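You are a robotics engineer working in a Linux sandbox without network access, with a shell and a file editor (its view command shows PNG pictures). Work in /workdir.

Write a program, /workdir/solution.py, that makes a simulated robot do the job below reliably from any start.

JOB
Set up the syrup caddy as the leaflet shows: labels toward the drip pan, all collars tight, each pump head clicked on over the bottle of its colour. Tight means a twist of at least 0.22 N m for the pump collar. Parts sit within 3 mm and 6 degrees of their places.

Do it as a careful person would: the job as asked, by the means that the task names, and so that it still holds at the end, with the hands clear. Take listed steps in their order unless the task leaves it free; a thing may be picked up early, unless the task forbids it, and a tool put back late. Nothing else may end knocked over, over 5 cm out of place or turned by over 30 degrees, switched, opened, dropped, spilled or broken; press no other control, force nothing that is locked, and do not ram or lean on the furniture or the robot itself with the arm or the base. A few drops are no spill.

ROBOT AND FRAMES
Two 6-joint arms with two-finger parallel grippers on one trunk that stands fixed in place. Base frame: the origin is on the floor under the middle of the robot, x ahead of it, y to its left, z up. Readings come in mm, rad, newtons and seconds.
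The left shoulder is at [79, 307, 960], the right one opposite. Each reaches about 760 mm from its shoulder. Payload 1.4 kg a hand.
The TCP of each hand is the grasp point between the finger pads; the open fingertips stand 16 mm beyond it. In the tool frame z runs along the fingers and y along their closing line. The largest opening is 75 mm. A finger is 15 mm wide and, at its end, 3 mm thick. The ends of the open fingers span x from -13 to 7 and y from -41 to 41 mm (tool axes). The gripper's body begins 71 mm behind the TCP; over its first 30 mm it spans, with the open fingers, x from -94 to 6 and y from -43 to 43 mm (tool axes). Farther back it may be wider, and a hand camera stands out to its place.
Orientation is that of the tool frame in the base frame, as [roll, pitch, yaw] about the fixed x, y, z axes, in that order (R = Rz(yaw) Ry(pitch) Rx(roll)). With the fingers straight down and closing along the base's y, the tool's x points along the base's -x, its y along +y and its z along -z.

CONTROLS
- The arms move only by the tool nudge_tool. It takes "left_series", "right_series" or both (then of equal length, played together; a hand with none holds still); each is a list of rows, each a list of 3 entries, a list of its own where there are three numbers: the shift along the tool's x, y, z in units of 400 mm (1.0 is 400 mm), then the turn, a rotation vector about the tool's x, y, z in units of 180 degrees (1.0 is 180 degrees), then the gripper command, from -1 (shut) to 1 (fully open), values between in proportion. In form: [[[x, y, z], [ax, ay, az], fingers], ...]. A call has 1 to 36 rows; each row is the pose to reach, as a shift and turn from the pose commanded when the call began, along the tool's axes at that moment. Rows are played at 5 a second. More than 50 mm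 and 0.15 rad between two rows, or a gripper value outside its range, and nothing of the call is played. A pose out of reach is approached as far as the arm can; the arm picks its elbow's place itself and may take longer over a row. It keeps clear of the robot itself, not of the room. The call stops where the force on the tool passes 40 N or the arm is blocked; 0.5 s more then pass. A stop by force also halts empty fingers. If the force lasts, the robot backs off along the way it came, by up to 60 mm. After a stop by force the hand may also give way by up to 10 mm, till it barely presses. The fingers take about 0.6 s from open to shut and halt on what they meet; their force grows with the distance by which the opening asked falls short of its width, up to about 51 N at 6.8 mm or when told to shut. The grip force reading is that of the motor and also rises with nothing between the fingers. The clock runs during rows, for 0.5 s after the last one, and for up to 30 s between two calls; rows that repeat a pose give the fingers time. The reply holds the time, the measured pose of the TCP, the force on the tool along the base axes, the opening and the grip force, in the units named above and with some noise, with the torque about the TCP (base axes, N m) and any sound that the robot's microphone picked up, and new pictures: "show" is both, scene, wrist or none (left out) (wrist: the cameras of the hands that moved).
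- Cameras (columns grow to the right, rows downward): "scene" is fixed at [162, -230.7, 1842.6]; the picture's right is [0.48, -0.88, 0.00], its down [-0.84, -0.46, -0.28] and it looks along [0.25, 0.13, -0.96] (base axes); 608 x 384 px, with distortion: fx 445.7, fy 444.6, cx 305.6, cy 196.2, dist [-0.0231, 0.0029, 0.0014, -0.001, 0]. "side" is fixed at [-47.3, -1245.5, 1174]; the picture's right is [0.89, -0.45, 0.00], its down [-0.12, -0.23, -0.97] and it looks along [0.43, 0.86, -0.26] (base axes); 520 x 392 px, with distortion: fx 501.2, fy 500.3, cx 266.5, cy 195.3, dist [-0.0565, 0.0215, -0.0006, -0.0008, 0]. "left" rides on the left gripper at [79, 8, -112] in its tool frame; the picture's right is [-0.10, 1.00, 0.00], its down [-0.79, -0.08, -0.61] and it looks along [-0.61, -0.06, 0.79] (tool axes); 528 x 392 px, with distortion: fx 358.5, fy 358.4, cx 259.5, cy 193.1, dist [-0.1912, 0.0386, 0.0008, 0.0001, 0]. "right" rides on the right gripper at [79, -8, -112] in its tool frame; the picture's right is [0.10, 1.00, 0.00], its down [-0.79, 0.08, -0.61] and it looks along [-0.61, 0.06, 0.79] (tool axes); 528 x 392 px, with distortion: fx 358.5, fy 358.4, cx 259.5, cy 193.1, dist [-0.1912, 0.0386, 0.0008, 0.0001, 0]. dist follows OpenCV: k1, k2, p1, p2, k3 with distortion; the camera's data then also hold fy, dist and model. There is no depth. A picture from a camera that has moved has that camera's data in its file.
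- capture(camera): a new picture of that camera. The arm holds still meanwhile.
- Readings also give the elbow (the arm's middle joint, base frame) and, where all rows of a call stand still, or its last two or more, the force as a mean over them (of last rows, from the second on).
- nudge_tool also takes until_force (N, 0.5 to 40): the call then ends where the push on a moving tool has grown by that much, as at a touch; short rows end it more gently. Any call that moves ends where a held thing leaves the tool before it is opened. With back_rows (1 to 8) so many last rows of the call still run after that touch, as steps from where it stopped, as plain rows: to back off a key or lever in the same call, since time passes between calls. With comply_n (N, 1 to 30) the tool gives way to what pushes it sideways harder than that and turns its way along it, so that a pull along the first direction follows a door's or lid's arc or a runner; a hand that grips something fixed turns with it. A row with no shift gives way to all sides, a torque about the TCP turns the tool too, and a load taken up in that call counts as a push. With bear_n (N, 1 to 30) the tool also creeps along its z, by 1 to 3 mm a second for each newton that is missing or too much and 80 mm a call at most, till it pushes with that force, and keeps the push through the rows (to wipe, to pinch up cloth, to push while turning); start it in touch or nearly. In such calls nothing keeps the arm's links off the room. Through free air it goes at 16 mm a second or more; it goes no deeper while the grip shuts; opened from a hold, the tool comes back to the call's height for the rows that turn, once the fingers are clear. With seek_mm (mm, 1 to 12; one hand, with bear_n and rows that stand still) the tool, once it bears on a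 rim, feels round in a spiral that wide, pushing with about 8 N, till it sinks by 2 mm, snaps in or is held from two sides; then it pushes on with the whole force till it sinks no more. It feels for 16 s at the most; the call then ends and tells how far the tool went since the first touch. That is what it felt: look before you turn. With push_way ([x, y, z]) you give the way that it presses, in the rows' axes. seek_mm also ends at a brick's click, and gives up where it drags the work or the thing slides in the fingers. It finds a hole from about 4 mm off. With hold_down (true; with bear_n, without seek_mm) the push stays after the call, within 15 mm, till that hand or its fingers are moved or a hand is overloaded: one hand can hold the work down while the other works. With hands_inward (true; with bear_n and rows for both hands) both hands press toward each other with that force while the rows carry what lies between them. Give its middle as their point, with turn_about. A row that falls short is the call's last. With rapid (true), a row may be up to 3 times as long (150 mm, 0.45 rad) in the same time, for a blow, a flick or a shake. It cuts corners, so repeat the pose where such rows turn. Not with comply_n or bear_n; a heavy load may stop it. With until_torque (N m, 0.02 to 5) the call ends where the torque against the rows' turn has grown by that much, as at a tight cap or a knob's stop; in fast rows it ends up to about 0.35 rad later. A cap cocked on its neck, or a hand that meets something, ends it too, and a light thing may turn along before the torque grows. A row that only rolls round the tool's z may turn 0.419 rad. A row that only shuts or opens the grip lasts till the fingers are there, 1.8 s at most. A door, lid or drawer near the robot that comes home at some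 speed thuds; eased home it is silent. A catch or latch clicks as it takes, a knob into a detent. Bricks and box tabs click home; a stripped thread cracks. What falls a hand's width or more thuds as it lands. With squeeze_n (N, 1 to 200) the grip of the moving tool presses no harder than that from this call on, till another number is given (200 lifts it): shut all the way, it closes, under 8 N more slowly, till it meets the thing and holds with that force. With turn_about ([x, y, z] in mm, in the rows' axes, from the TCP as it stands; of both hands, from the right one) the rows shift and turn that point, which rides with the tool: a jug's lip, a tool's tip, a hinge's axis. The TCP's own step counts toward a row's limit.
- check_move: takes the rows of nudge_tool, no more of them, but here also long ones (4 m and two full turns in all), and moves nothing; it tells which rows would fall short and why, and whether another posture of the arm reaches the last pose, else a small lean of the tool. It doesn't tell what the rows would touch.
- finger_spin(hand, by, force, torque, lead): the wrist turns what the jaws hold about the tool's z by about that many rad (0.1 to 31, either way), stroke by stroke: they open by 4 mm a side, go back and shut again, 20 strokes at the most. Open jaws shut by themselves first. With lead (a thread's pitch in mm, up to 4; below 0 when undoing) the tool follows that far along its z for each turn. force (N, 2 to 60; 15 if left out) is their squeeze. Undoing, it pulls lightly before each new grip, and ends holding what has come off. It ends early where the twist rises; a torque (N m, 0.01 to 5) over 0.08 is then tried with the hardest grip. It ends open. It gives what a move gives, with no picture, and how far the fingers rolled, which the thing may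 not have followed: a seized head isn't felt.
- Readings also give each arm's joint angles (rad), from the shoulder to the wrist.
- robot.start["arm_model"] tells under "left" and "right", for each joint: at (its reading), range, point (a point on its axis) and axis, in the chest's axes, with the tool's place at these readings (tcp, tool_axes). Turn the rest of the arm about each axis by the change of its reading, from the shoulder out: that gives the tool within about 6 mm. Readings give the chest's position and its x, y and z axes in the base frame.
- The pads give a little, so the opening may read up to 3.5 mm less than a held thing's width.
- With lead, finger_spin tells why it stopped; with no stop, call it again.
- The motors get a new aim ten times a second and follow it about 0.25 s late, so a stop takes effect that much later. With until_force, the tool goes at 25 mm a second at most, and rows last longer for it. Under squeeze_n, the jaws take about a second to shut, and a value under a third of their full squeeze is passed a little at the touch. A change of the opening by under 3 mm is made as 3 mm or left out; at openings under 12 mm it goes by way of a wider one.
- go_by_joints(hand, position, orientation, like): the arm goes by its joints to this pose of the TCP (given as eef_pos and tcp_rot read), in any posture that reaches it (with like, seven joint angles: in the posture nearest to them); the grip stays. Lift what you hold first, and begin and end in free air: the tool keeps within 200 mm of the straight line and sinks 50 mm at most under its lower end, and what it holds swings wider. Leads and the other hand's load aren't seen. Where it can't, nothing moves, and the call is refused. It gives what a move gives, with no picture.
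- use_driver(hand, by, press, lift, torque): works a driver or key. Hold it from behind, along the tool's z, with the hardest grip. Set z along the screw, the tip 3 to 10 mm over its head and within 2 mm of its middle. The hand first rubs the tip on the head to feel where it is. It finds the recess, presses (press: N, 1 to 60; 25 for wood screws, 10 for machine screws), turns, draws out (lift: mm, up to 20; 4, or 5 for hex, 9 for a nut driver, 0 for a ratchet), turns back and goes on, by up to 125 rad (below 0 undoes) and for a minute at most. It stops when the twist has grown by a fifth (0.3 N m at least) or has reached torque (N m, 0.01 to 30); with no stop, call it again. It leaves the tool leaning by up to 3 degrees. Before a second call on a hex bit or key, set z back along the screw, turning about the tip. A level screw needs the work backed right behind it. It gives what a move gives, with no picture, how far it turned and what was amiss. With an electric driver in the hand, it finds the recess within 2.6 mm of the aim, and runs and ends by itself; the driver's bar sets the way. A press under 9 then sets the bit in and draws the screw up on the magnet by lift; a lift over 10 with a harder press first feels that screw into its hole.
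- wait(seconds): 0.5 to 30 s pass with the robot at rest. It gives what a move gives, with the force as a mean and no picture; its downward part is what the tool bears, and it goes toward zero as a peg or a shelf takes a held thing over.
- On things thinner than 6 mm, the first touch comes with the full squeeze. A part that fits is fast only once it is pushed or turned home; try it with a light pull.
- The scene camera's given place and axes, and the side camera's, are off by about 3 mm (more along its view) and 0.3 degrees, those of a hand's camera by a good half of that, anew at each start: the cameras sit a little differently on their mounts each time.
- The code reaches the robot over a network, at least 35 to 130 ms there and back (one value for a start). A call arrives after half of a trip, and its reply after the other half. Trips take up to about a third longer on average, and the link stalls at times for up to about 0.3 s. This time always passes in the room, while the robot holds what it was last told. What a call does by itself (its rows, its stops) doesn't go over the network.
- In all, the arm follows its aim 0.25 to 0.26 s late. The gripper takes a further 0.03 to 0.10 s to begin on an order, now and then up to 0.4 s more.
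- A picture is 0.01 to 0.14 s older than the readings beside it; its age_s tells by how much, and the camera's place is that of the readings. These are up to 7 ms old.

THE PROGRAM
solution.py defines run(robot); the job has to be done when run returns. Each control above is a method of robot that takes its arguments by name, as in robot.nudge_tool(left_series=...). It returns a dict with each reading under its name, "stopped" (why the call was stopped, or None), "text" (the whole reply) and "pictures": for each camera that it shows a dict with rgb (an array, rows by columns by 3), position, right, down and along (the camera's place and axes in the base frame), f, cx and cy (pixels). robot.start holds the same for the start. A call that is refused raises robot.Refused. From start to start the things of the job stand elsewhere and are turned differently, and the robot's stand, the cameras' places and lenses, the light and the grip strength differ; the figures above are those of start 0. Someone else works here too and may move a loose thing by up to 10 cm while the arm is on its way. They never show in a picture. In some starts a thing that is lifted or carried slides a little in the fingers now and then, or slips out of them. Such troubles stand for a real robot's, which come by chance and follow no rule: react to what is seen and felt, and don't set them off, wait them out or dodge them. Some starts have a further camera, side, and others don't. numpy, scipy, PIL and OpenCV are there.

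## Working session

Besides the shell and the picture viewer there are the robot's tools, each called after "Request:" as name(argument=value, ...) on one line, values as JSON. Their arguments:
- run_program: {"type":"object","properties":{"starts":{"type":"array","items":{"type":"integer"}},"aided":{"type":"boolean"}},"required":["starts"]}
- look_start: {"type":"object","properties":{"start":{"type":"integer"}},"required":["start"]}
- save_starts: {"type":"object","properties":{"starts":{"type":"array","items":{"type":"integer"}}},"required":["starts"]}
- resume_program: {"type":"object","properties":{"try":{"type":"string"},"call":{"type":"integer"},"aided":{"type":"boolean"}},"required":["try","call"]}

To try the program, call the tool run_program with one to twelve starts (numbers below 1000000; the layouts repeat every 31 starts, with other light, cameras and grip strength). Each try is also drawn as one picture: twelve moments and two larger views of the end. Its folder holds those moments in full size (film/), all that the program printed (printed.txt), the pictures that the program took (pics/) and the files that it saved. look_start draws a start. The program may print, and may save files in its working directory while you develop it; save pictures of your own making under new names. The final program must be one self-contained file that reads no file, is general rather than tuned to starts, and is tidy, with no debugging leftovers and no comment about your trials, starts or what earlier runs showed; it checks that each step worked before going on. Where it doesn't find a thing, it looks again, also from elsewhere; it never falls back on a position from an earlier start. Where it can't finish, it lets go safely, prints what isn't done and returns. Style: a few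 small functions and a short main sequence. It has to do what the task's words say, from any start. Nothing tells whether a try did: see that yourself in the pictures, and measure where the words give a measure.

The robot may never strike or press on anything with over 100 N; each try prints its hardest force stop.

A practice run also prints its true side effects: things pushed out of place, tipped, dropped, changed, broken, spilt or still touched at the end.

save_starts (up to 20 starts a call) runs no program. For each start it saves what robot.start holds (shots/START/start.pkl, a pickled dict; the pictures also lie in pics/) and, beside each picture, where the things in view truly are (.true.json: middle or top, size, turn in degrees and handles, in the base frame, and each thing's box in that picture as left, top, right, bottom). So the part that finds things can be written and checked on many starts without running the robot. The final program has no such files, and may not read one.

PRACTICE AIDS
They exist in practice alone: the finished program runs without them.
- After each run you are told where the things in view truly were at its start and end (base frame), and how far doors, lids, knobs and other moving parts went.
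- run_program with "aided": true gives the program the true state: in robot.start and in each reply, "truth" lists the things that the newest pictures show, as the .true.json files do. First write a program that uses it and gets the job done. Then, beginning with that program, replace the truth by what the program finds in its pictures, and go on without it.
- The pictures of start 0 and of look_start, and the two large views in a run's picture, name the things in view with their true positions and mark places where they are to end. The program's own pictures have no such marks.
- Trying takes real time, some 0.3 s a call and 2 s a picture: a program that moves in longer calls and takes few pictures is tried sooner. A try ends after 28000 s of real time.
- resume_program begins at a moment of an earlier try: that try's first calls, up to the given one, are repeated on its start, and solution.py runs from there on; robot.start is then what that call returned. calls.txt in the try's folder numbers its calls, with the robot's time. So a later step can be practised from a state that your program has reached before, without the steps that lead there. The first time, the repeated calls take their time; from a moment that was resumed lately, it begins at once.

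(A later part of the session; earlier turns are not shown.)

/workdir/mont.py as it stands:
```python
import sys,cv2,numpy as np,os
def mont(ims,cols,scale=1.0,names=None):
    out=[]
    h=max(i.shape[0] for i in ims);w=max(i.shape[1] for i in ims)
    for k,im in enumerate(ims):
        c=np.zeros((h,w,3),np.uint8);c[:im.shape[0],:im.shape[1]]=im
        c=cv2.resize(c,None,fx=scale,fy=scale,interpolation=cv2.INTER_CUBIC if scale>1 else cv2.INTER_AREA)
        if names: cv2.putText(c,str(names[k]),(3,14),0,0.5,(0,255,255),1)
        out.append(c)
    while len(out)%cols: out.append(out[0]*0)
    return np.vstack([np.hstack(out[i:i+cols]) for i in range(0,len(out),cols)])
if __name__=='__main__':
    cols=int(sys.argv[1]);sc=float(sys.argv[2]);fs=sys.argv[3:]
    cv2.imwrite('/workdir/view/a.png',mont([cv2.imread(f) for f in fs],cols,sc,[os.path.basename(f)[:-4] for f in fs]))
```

```bash
cd /workdir; sed -n 115,124p runs/046_start56/calls.txt | cut -c1-900; tail -40 runs/046_start56/say.txt | cut -c1-200; cat runs/046_start56/printed.txt | tail -20 | cut -c1-200; grep -c . runs/046_start56/calls.txt
```

```text
115 185.9 s nudge_tool
116 187.3 s nudge_tool
117 189.3 s nudge_tool
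118 191.3 s nudge_tool
119 192.2 s nudge_tool
120 193.0 s go_by_joints
121 194.0 s nudge_tool
122 195.8 s nudge_tool
123 197.7 s nudge_tool
124 199.7 s nudge_tool
[402 567s]   look pan q=0.70 | caddy 0.64 rel [ 0.3 -2.7 16.8 -7.6 -0.1 -0.1]
[407 574s]   lined [ 0.4 -3.9 13.9 -8.  -0.   0.3]
[408 576s]    f [ 0. -0. -2.] [-0.1 -1.7  9.  -7.5  0.1  0. ] tip[ 555.2 -223.   762.1] lag[ -4.9  -3.4 -17.5] F[-1.3, 0.3, 6.8] M[-0.04, 0.21, 0.02] w39.8
[409 577s]    f [-0.1 -2.  -2. ] [-3.1 -2.1  9.  -7.4  0.  -0.3] tip[ 555.4 -226.   762. ] lag[ -5.8 -14.  -19.1] F[-1.9, 2.6, 4.1] M[0.06, 0.08, -0.07] w39.8
[410 579s]    f [ 0.1  2.  -2. ] [ 0.5 -1.9  9.1 -7.5 -0.  -0.1] tip[ 555.5 -222.4  762.1] lag[ -5.5  15.1 -15.7] F[-2.3, -3.1, 5.7] M[0.0, 0.16, 0.11] w39.8
[410 579s]    h [ 0.5 -1.9  9.1 -7.5 -0.  -0.1]
[413 581s]   find collar None [(0.98, 537, 137), (0.98, 537, 137)] was [540.2 140. ] 0.40
[413 581s]   look pan q=0.68 | caddy 0.64 rel [ 0.1 -1.1 18.2 -7.9 -0.  -0.1]
[416 585s]   lined [-0.1 -0.1 12.6 -7.6  0.1  0. ]
[417 587s]    f [ 0. -0. -2.] [-0.3  1.1  9.  -7.2  0.1  0. ] tip[ 552.4 -223.1  762. ] lag[ -4.4  -0.6 -16.5] F[-2.3, -0.2, 5.1] M[0.0, 0.14, 0.01] w39.8
[418 588s]    f [-0.1 -2.  -2. ] [-2.8  0.5  8.7 -7.2  0.1 -0.2] tip[ 552.8 -225.7  761.8] lag[ -5.1 -13.9 -17.9] F[-1.2, 1.8, 4.0] M[-0.01, 0.15, -0.04] w39.8
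[419 590s]    f [ 0.1  2.  -2. ] [ 1.1 -0.1  9.3 -7.4 -0.  -0.2] tip[ 553.6 -221.8  762.3] lag[ -5.6  14.2 -15.2] F[0.8, -3.3, 7.3] M[0.01, 0.21, 0.06] w39.8
[419 590s]    h [ 1.1 -0.1  9.3 -7.4 -0.  -0.2]
[420 591s] DIPRES 1 fail [ 1.1 -0.4 10.  -7.4 -0.  -0.2]
[423 596s] XX dip
[425 598s] XX there is no place to put the pan back
[425 598s] XX there is no place to put the pan back
[425 598s] XX there is no place to put the pan back
[425 598s] XX there is no place to put the pan back
[425 598s] == draw the hands clear real 690 cpu 41
[425 598s] XX there is no place to put the pan back
[425 598s] XX there is no place to put the pan back
[425 598s] XX there is no place to put the pan back
[425 598s] XX there is no place to put the pan back
[425 598s] XX there is no place to put the pan back
[426 598s]      caddy q=0.64
[426 598s]      rack q=-
[426 598s]      pan q=0.68
[426 598s]      yellow bottle q=- [ 0.   0.   0.  -0.8]
[426 598s]      red bottle q=- [0.4 0.  0.  0. ]
[426 598s]      blue bottle q=- [0. 0. 0. 0.]
[426 598s]      yellow head q=-
[426 598s]      red head q=0.77
[426 598s]      blue head q=-
[426 598s]      collar q=-
[426 598s]      collar q=-
[426 598s]      collar q=0.40
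[426 598s]      pump q=-
[426 598s]      pump q=-
[426 598s]      pump q=-
Trouble in the step 'lay the drip pan in': dip
Trouble in the step 'lay the drip pan in': there is no place to put the pan back
Trouble in the step 'lay the drip pan in': there is no place to put the pan back
Trouble in the step 'lay the drip pan in': there is no place to put the pan back
Trouble in the step 'lay the drip pan in': there is no place to put the pan back
Not done: lay the drip pan in
Trouble in the step 'draw the hands clear': there is no place to put the pan back
Trouble in the step 'draw the hands clear': there is no place to put the pan back
Trouble in the step 'draw the hands clear': there is no place to put the pan back
Trouble in the step 'draw the hands clear': there is no place to put the pan back
Trouble in the step 'draw the hands clear': there is no place to put the pan back
Not done: draw the hands clear
426
```

View /workdir/runs/046_start56/film.png

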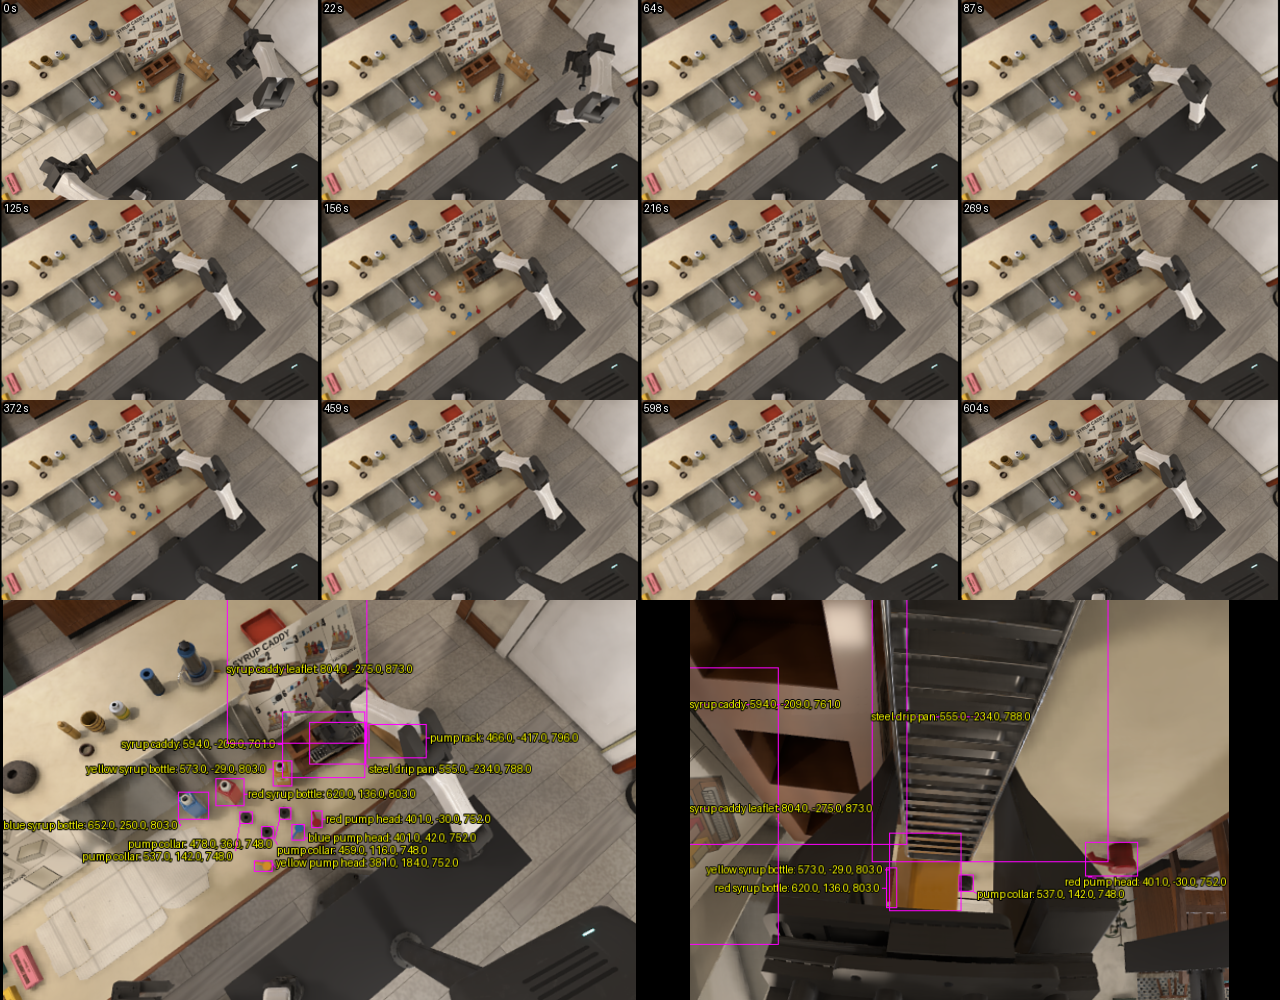

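```bash
cd /workdir; python3 mont.py 2 1.4 runs/046_start56/o/0057.jpg runs/046_start56/o/0109.jpg runs/046_start56/o/0125.jpg runs/046_start56/o/0135.jpg
```

```text
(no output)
```

View /workdir/view/a.png

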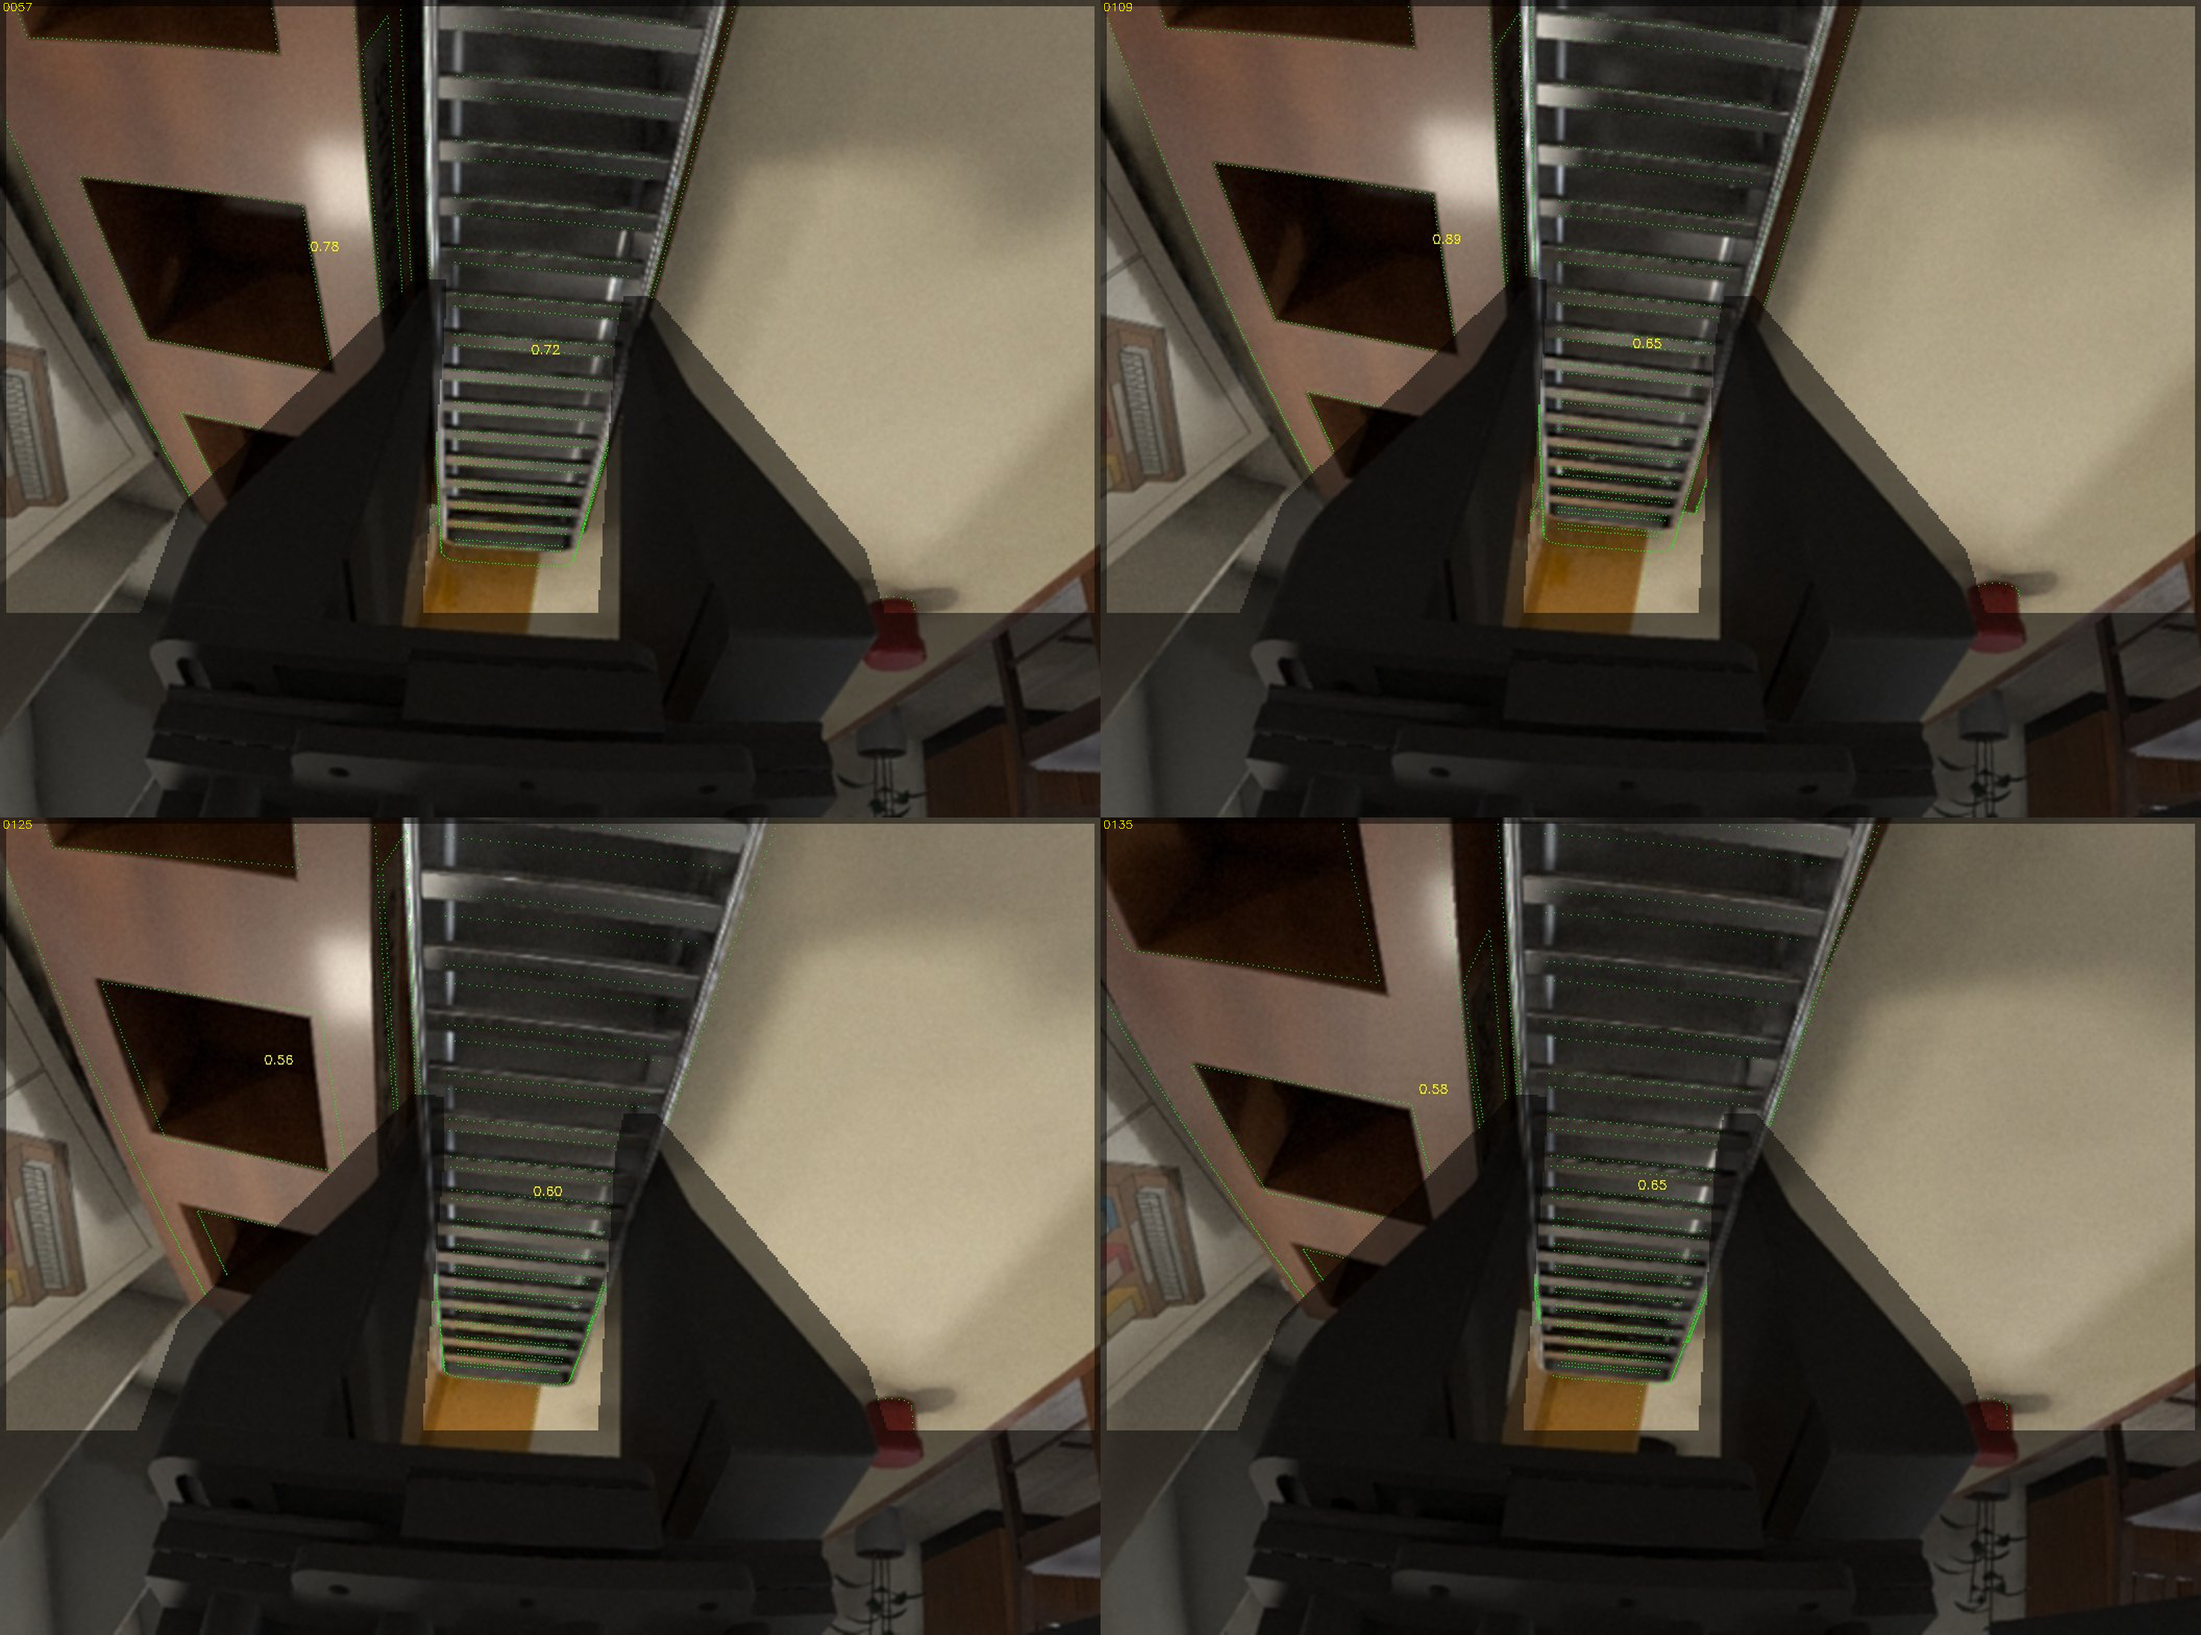

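```bash
cd /workdir; cat src/30_belief.py src/60_plan.py
```

```text
# ---------------------------------------------------------------- what is known, and how well

class Belief:
    """A Kalman filter over slots of six numbers each."""

    def __init__(self, slots=30):
        self.x, self.P = np.zeros(6 * slots), np.zeros((6 * slots, 6 * slots))
        self.free = [slice(6 * k, 6 * k + 6) for k in range(slots)]

    def slot(self, spread):
        slot = self.free.pop()
        self.fade(slot, spread, 0)
        return slot

    def fade(self, slot, spread, keep):
        """Keeps that share of what is known of a slot; the rest falls back to zero with that spread."""
        self.x[slot] *= keep
        self.P[slot] *= keep
        self.P[:, slot] *= keep
        self.loosen(slot, np.multiply(spread, np.sqrt(1 - keep ** 2)))

    def loosen(self, slot, spread):
        self.P[slot, slot] += np.diag(np.square(spread))

    def update(self, G, info, pull):
        """Takes in a measurement of G x, given by its information matrix and vector."""
        PG = self.P @ G.T
        gain = PG @ inv(np.eye(6) + info @ G @ PG)
        self.x += gain @ pull
        self.P -= gain @ info @ PG.T
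        self.P = (self.P + self.P.T) / 2


def spread(place, height, lean, yaw):
    return np.array([place, place, height, lean, lean, yaw])


class Frame:
    """A frame whose pose on its parent (or in the base frame) is estimated."""

    def __init__(self, belief, T, doubt, parent=None):
        self.belief, self.slot, self.guess, self.parent = belief, belief.slot(doubt), T, parent
        self.table = np.array([0.07, -0.17, 5.05])

    @property
    def lost(self):
        return self.guess is None or bool(self.parent and self.parent.lost)

    def put(self, T, doubt, parent=None):
        self.guess, self.parent = T, parent
        self.belief.fade(self.slot, doubt, 0)

    def local(self):
        return self.guess @ twist(self.belief.x[self.slot])

    def pose(self):
        return self.parent.pose() @ self.local() if self.parent else self.local()

    def jacobian(self):
        J = self.parent.jacobian() if self.parent else np.zeros((6, len(self.belief.x)))
        J[:, self.slot] += adjoint(self.pose())
        return J

    def relative(self, other):
        """The pose in another frame, and how a small twist of it depends on the belief."""
        T = self.pose()
        return inv(other.pose()) @ T, adjoint(inv(T)) @ (self.jacobian() - other.jacobian())


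SEEN = {"caddy": 0.42, "rack": 0.38, "pan": 0.38, "bottle": 0.28, "pump": 0.27, "collar": 0.38, "head": 0.42}


class Thing(Frame):
    def __init__(self, belief, kind, colour=None):
        super().__init__(belief, None, np.zeros(6))
        self.kind, self.form, self.colour = kind, kind, colour
        self.name = f"{colour} {kind}" if colour else kind
        self.last_place = self.agreement = None
        self.seats, self.faces, self.clicked, self.caution = [], np.zeros(4), False, 4

    @property
    def shape(self):
        return SHAPES["squeezed bottle" if self.kind == "bottle" and isinstance(self.parent, Arm) else self.form]

    @property
    def toppled(self):
        return self.form != self.kind

    @property
    def base(self):
        """The part that stands on the table and bears this one."""
        return self.parent.base if isinstance(self.parent, Thing) else self

    @property
    def missing(self):
        """Whether the last picture showed its place without it."""
        return self.agreement is not None and self.agreement < SEEN[self.kind]

    def note_seat(self):
        if isinstance(self.parent, Thing):
            self.seats.append((self.parent, self.local()))

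    def lose(self):
        self.note_seat()
        self.last_place = self.pose()[:2, 3]
        self.guess = self.parent = self.agreement = None
        self.form = self.kind

    def rests_on(self, other):
        return self is other or isinstance(self.parent, Thing) and self.parent.rests_on(other)


# ---------------------------------------------------------------- measuring in pictures

FINGER = np.array([[6.5, 0, 15], [6.5, 3, 15], [-4, 0, 15], [-4, 3, 15], [7, 0, -62], [7, 26, -50], [7, 25, -70],
                   [-52, 0, -34], [-52, 14, -34], [-62, 0, -62]], float)
BODY_AND_NECK = [np.array([[x, y, z] for x in (-5, 5) for y in (-5, 5) for z in heights], float)
                 for heights in ((82, 86, 90), (116, 120, 124))]
Fit = namedtuple("Fit", "twist info pull agreement share")


def sample(image, uv):
    uv = uv.astype(np.float32)
    return cv2.remap(image, uv[..., 0], uv[..., 1], cv2.INTER_LINEAR, borderMode=cv2.BORDER_REPLICATE)


def blur(image, sigma):
    return cv2.GaussianBlur(image, (0, 0), sigma)


def camera_pose(data):
    return pose(Rotation.from_matrix(np.c_[data["right"], data["down"], data["along"]]).as_matrix(), data["position"])


class Picture:
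    def __init__(self, data, camera, opening=None):
        """A picture from the camera's frame; a hand's picture has the fingers in it at that opening."""
        self.data, self.camera = data, camera
        self.light = blur((data["rgb"].astype(np.float32) / 255 + 0.01) ** 2.2, 0.7)
        self.gain = 26 / (blur(self.light.mean(2), 4) + 0.006) ** 0.7
        self.clear = np.zeros(self.gain.shape, np.uint8)
        self.clear[3:-3, 3:-3] = 1
        if opening is not None:
            self.mask_fingers(opening)
        gx, gy = (cv2.Sobel(self.light, -1, k, 1 - k) * self.gain[..., None] / 8 for k in (1, 0))
        xx, xy, yy = (blur((a * b).sum(2), 0.6) for a, b in ((gx, gx), (gx, gy), (gy, gy)))
        self.grain = np.dstack([xx - yy, 2 * xy]) * (self.clear / (xx + yy + 2.5))[..., None]

    @cached_property
    def paints(self):
        return paints(self)

    def mask_fingers(self, opening):
        hand = np.zeros_like(self.clear)
        hand[int(self.data["cy"] + 105):] = 1
        for s in (-1, 1):
            uv = self.pixels(carry(inv(self.camera.local()), (FINGER + [0, opening / 2, 0]) * [1, s, 1]))
            cv2.fillConvexPoly(hand, cv2.convexHull(uv.astype(np.int32)), 1)
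        self.clear[cv2.dilate(hand, np.ones((9, 9))) > 0] = 0

    def pixels(self, points):
        """Where points, given in the camera's frame, show."""
        d = self.data
        k1, k2, p1, p2, k3 = d["dist"]
        depth = np.maximum(points[..., 2], 1.0)
        x, y = points[..., 0] / depth, points[..., 1] / depth
        r = np.minimum(x * x + y * y, 1.6)
        g = 1 + r * (k1 + r * (k2 + r * k3))
        return np.stack([d["f"] * (x * g + 2 * p1 * x * y + p2 * (r + 2 * x * x)) + d["cx"],
                         d["fy"] * (y * g + p1 * (r + 2 * y * y) + 2 * p2 * x * y) + d["cy"]], -1)

    def read(self, image, uv):
        """The nearest pixels' values; outside the picture, those of its border."""
        h, w = self.clear.shape
        return image[np.clip(uv[..., 1] + 0.5, 0, h - 1).astype(int), np.clip(uv[..., 0] + 0.5, 0, w - 1).astype(int)]

    def paint(self, name, T, points):
        """How much points of the frame T look like a colour or material."""
        return self.read(self.paints[name], self.pixels(carry(T, points)))

    def shows(self, T, points, others):
        """Which points of the frame T lie in the picture with nothing else before them."""
        seen = self.read(self.clear, self.pixels(carry(T, points))) > 0
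        for shape, place in others:
            back = inv(place)
            seen[seen] = ~shape.hides(carry(back @ T, points[seen]), back[:3, 3])
        return seen

    def trace(self, shape, T, others, gap=2.0):
        """The shape's visible outline at the pose T in the camera's frame, about every gap pixels."""
        every = max(1, int(gap * norm(carry(T, shape.middle)) / self.data["f"] + 0.5))
        points, ways = shape.outline(inv(T)[:3, 3], every)
        seen = self.shows(T, points, others)
        points, ways = points[seen], ways[seen]
        uv = self.pixels(carry(T, points))
        along = unit(self.pixels(carry(T, points + 0.2 * ways)) - uv)
        flow = np.stack([(self.pixels(carry(T @ twist(d), points)) - uv) / d.sum()
                         for d in np.diag(spread(0.1, 0.1, 1e-3, 1e-3))], -1)
        return uv, along[:, ::-1] * [-1, 1], flow, seen.mean() if len(seen) else 0

    def agreement(self, grain, uv, across):
        """From 0 for clutter toward 1 where the picture's edges run as the outline does."""
        g = self.read(grain, uv)
        return (g[..., 0] @ (across[:, 0] ** 2 - across[:, 1] ** 2) + g[..., 1] @ (2 * across.prod(1))) / len(across)

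    def nearest_edges(self, uv, across, reach):
        """For each outline point, the offset of the likeliest edge across it and a weight."""
        s = np.arange(-reach - 1, reach + 1.01, 0.5)
        path = uv[:, None] + across[:, None] * s[:, None]
        along = across[:, None, ::-1] * [-1, 1]
        v = sum(sample(self.light, path + k * along) for k in (-1, 0, 1)) / 3
        g = norm(v[:, 2:] - v[:, :-2], axis=2) * self.read(self.gain, uv)[:, None]
        a, b, c = g[:, :-2], g[:, 1:-1], g[:, 2:]
        score = ((b >= a) & (b > c) & (b > 1.2)) * np.sqrt(b) * np.exp(-(s[2:-2] / reach) ** 2)
        best = np.arange(len(uv)), score.argmax(1)
        a, b, c = a[best], b[best], c[best]
        return s[2:-2][best[1]] + 0.25 * (a - c) / np.minimum(a - 2 * b + c, -1e-6), (score[best] > 0) * b / (b + 4)


def search(picture, uv, across, flow, prior):
    """The twist, within the prior's doubt, that lays the outline best on the picture's edges."""
    every = 1 + len(uv) // 130
    uv, across, flow = uv[::every], across[::every], flow[::every]
    motion = np.einsum("nai,naj->ij", flow, flow) / len(uv)
    doubt = np.sqrt(np.trace(motion @ prior))
    rng, stiff, best = np.random.default_rng(0), inv(prior), np.zeros((1, 6))
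    for size, count, sigma, keep in ((1e3, int(min(300 + 30 * doubt ** 2, 12000)), min(doubt / 2, 2.5), 30),
                                     (2.0, 1500, 1.2, 8), (0.8, 400, 0.5, 1)):
        root = np.linalg.cholesky(inv(stiff / 1.7 + motion / size ** 2))
        tries = np.vstack([best, best[rng.integers(len(best), size=count)] + rng.normal(size=(count, 6)) @ root.T])
        moved = uv + (tries @ flow.reshape(-1, 6).T).reshape(len(tries), -1, 2)
        score = picture.agreement(blur(picture.grain, max(sigma, 0.5)), moved, across)
        best = tries[np.argsort(0.004 * ((tries @ stiff) * tries).sum(1) - score)[:keep]]
    return best[0]


def fit(picture, shape, T, prior, others=()):
    """Fits a shape to the picture's edges near the pose T (camera's frame)."""
    uv, across, flow, _ = picture.trace(shape, T, others)
    if len(uv) < 14:
        return None
    x, stiff = search(picture, uv, across, flow, prior), inv(prior)
    for reach in (3, 2, 1.5):
        uv, across, flow, share = picture.trace(shape, T @ twist(x), others)
        if len(uv) < 14:
            return None
        offset, weight = picture.nearest_edges(uv, across, reach)
        H = np.einsum("na,nai->ni", across, flow)
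        offset = offset + H @ x
        for _ in range(5):
            w = weight / (1 + ((offset - H @ x) * 3 / reach) ** 2) ** 2 / (0.5 + len(uv) / 300)
            info, pull = H.T @ (H * w[:, None]), H.T @ (w * offset)
            x = np.linalg.solve(info + stiff, pull)
    return Fit(x, info, pull, picture.agreement(picture.grain, uv, across), share)


def around(picture, thing, things):
    """The shapes of the other things, with their poses in the camera's frame."""
    back = inv(picture.camera.pose())
    return [(t.shape, back @ t.pose()) for t in things if t is not thing]


def merit(picture, thing, T, found):
    """How good a fit near the pose T is; a bottle's colour also has to end at its shoulder."""
    if found and thing.kind == "bottle":
        body, neck = (picture.paint(thing.colour, T @ twist(found.twist), points) for points in BODY_AND_NECK)
        return found.agreement + 0.3 * np.mean(body - neck)
    return found.agreement if found else 0


def measure(picture, thing, things, slide=None):
    """Corrects the belief by what the picture shows of a thing. Gives the agreement, None if out of view.

    slide is a further doubt about a held thing; it is taken on only if it gives a clearly better fit.
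    A bottle may slide far, so it is sought lower down too.
    """
    belief, others = thing.belief, around(picture, thing, things)
    T, G = thing.relative(picture.camera)
    sight = np.r_[0.007 * (inv(T)[:3, 3] - thing.shape.middle), 0, 0, 0]
    floor = np.diag(spread(0.15, 0.15, 0.002, 0.002) ** 2) + np.outer(sight, sight)
    prior = G @ belief.P @ G.T + floor
    found = fit(picture, thing.shape, T, prior, others)
    if found is None or found.share < (0.1 if thing.kind == "caddy" else 0.3):
        return None
    if slide is not None:
        sinkings = [flat(z=-depth) for depth in ((0, 12, 24) if thing.kind == "bottle" else (0,))]
        fits = [(fit(picture, thing.shape, T @ S, prior + slide, others), S) for S in sinkings]
        best, wide, sinking = max(((merit(picture, thing, T @ S, f), f, S) for f, S in fits), key=lambda v: v[0])
        if best > merit(picture, thing, T, found) + 0.1 and wide and wide.agreement > 0.35:
            belief.P[thing.slot, thing.slot] += slide
            thing.guess, found = thing.guess @ sinking, wide
    if found.agreement > SEEN[thing.kind]:
        soften = inv(np.eye(6) + found.info @ floor)
        belief.update(G, soften @ found.info, soften @ found.pull)
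    return found.agreement


# ---------------------------------------------------------------- planning

FINGER_CUTS = [(14, -4, 1.75), (2, -16, 3), (-10, -27, 4), (-25, -40, 7),  # z, the back edge's x, half the thickness
               (-42, -60, 10), (-54, -82, 12), (-66, -96, 12)]
FINGER_BALLS = np.array([[x, r, z, r] for z, back, r in FINGER_CUTS
                         for x in np.linspace(back + r, 6 - r, (6 - back) // 17 + 2)]
                        + [[-89, 20, -62, 8], [1, 20, -58, 7]])
HAND_BALLS = np.array([[x, y, -84, 16] for x in (-10, -33, -55, -78) for y in (-32, -11, 11, 32)]
                      + [[x, y, z, 9] for x in (0, -88) for y in (-37, 37) for z in (-77, -96)]
                      + [[-44, 0, z, 42] for z in (-120, -160, -200, -240)]
                      + [[79, 0, -112, 25], [45, 0, -112, 12], [15, 0, -112, 12]], float)
TIP_HEIGHT = {"pan": 11, "bottle": 68, "pump": 107, "collar": 4.5, "head": 11}
GRIP_WIDTH = {"pan": 40, "bottle": 46, "pump": 14, "collar": 35.5, "head": 27, "caddy": 31}
GRIP_ROOM = {"pan": 16, "bottle": 20, "pump": 18, "collar": 16, "head": 16}
TURNS = {"pan": 2, "bottle": 1, "pump": 24, "collar": 24, "head": 1}
MOST_TILT = {"pan": 36, "bottle": 36, "pump": 51, "collar": 31, "head": 16}
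WAY_IN = {"pan": 20, "bottle": 38, "pump": 108, "collar": 48, "head": 22}
DIP = 8 * DEG


def cheapest(options):
    return min(options, key=lambda v: v[0], default=None)


def hand_balls(opening):
    """Balls (x, y, z, radius) that fill the hand, in the tool's frame."""
    finger = FINGER_BALLS + [0, opening / 2, 0, 0]
    return np.vstack([finger, finger * [1, -1, 1, 1], HAND_BALLS])


def load_balls(thing, T):
    """Balls that fill a thing which has the pose T in the tool's frame."""
    balls = []
    for x, y, z0, z1, a, b, _, _ in thing.shape.solids:
        r = min(a, b, (z1 - z0) / 2, 8)
        spans = [np.linspace(m - h + r, m + h - r, int((h - r) / 8 + 1.8)) for m, h in
                 ((x, a), (y, b), ((z0 + z1) / 2, (z1 - z0) / 2))]
        grid = np.stack(np.meshgrid(*spans), -1).reshape(-1, 3)
        balls.append(np.c_[carry(T, grid), np.full(len(grid), r)])
    return np.vstack(balls)


def clearance(obstacles, poses, balls, most=40.0):
    """For each tool pose, the least gap between the balls and the obstacles (shape, pose)."""
    points = np.stack([carry(T, balls[:, :3]) for T in poses])
    gaps = np.full(points.shape[:2], most)
    radii = np.broadcast_to(balls[:, 3], gaps.shape)
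    for shape, T in obstacles:
        local = carry(inv(T), points)
        near = norm(local - shape.middle, axis=-1) < shape.radius + radii + most
        if near.any():
            gaps[near] = np.minimum(gaps[near], shape.distance(local[near]) - radii[near])
    return gaps.min(1)


def by_tip(place, yaw, tilt):
    """The tool pose that has the finger tips at a place."""
    return pointing(place, yaw, tilt) @ pose(None, -TIP)


def backed_off(T, by):
    """The tool pose drawn back and up."""
    return shifted(T, by * unit(0.4 * UP - T[:3, 2]))


def grasps(kind):
    """The tool poses, in a part's frame, in which it can be held."""
    yaws = {"bottle": (0, 90, 180, 270), "head": (90, 270, 60, 120, 240, 300)}.get(kind, (0,))
    shifts = (0, -20, 20, -40, 40) if kind == "pan" else (0,)
    return [by_tip((x, 0, TIP_HEIGHT[kind]), yaw * DEG, tilt * DEG)
            for tilt in range(0, 55, 5) for yaw in yaws for x in shifts]


def turning_grasps(height, tilts, spins=(0,)):
    """Grasps that reach a little past the axis of a part on its side; they lean either way about the closing line."""
    return [flat(yaw=-spin * DEG) @ by_tip((2, 0, height), np.pi * (tilt < 0), tilt * DEG)
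            for tilt in tilts for spin in spins]


TURNING = {"bottle": turning_grasps(64, (40, 50, 60, 70, 90, 110, 125, -40, -50, -60, -70, -90, -110, -125)),
           "pump": turning_grasps(109, (45, 55, 65, 75)) + turning_grasps(82, (100, 120, -50, -65, -85, -105)),
           "collar": turning_grasps(7.75, (48, 70, 90, 115, 142, 165, -38, -65, -90, -110, -132)),
           "head": turning_grasps(6, (-38, -60, -83, -105, -124, -160, 85, 110, 134, 165), (14, 166))}
GRASPS = {kind: grasps(kind) for kind in TIP_HEIGHT} | {form: TURNING[TOPPLED[form][0]] for form in TOPPLED}


def tilt_of(T):
    """How far a tool pose leans from straight down."""
    return np.arccos(min(-T[2, 2], 1))


def awkwardness(place, grasp):
    """A cost for steep leans and for grips off the middle."""
    return (tilt_of(place @ grasp) - 0.2) ** 2 * 2 + norm(carry(grasp, TIP)[:2]) / 40


def strain(arm, poses):
    """A cost that grows toward the ends of the arm's reach."""
    least = min(arm.slack(T) for T in poses)
    return 0.25 / least if least > 0.1 else np.inf


def stance(arm, thing, grasp, place, rise, obstacles, opening):
    """The cheapest way (cost, pose of the part) to hold a part at a place and draw it up by rise."""
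    turns = TURNS[thing.kind]
    places = [place @ flat(yaw=2 * np.pi * k / turns) for k in range(turns)]
    costs = [strain(arm, [P @ grasp, shifted(P @ grasp, UP * rise), backed_off(P @ grasp, 55)]) for P in places]
    best = np.inf, None
    for k in np.argsort(costs):
        if costs[k] >= best[0]:
            break
        T = places[k] @ grasp
        path = [T, shifted(T, UP * rise / 2), backed_off(T, 25), backed_off(T, 55)]
        gap = clearance(obstacles, path, hand_balls(opening)).min()
        if gap > 0.5:
            best = cheapest([best, (costs[k] + thing.caution / (gap + 1), places[k])])
    return best
```

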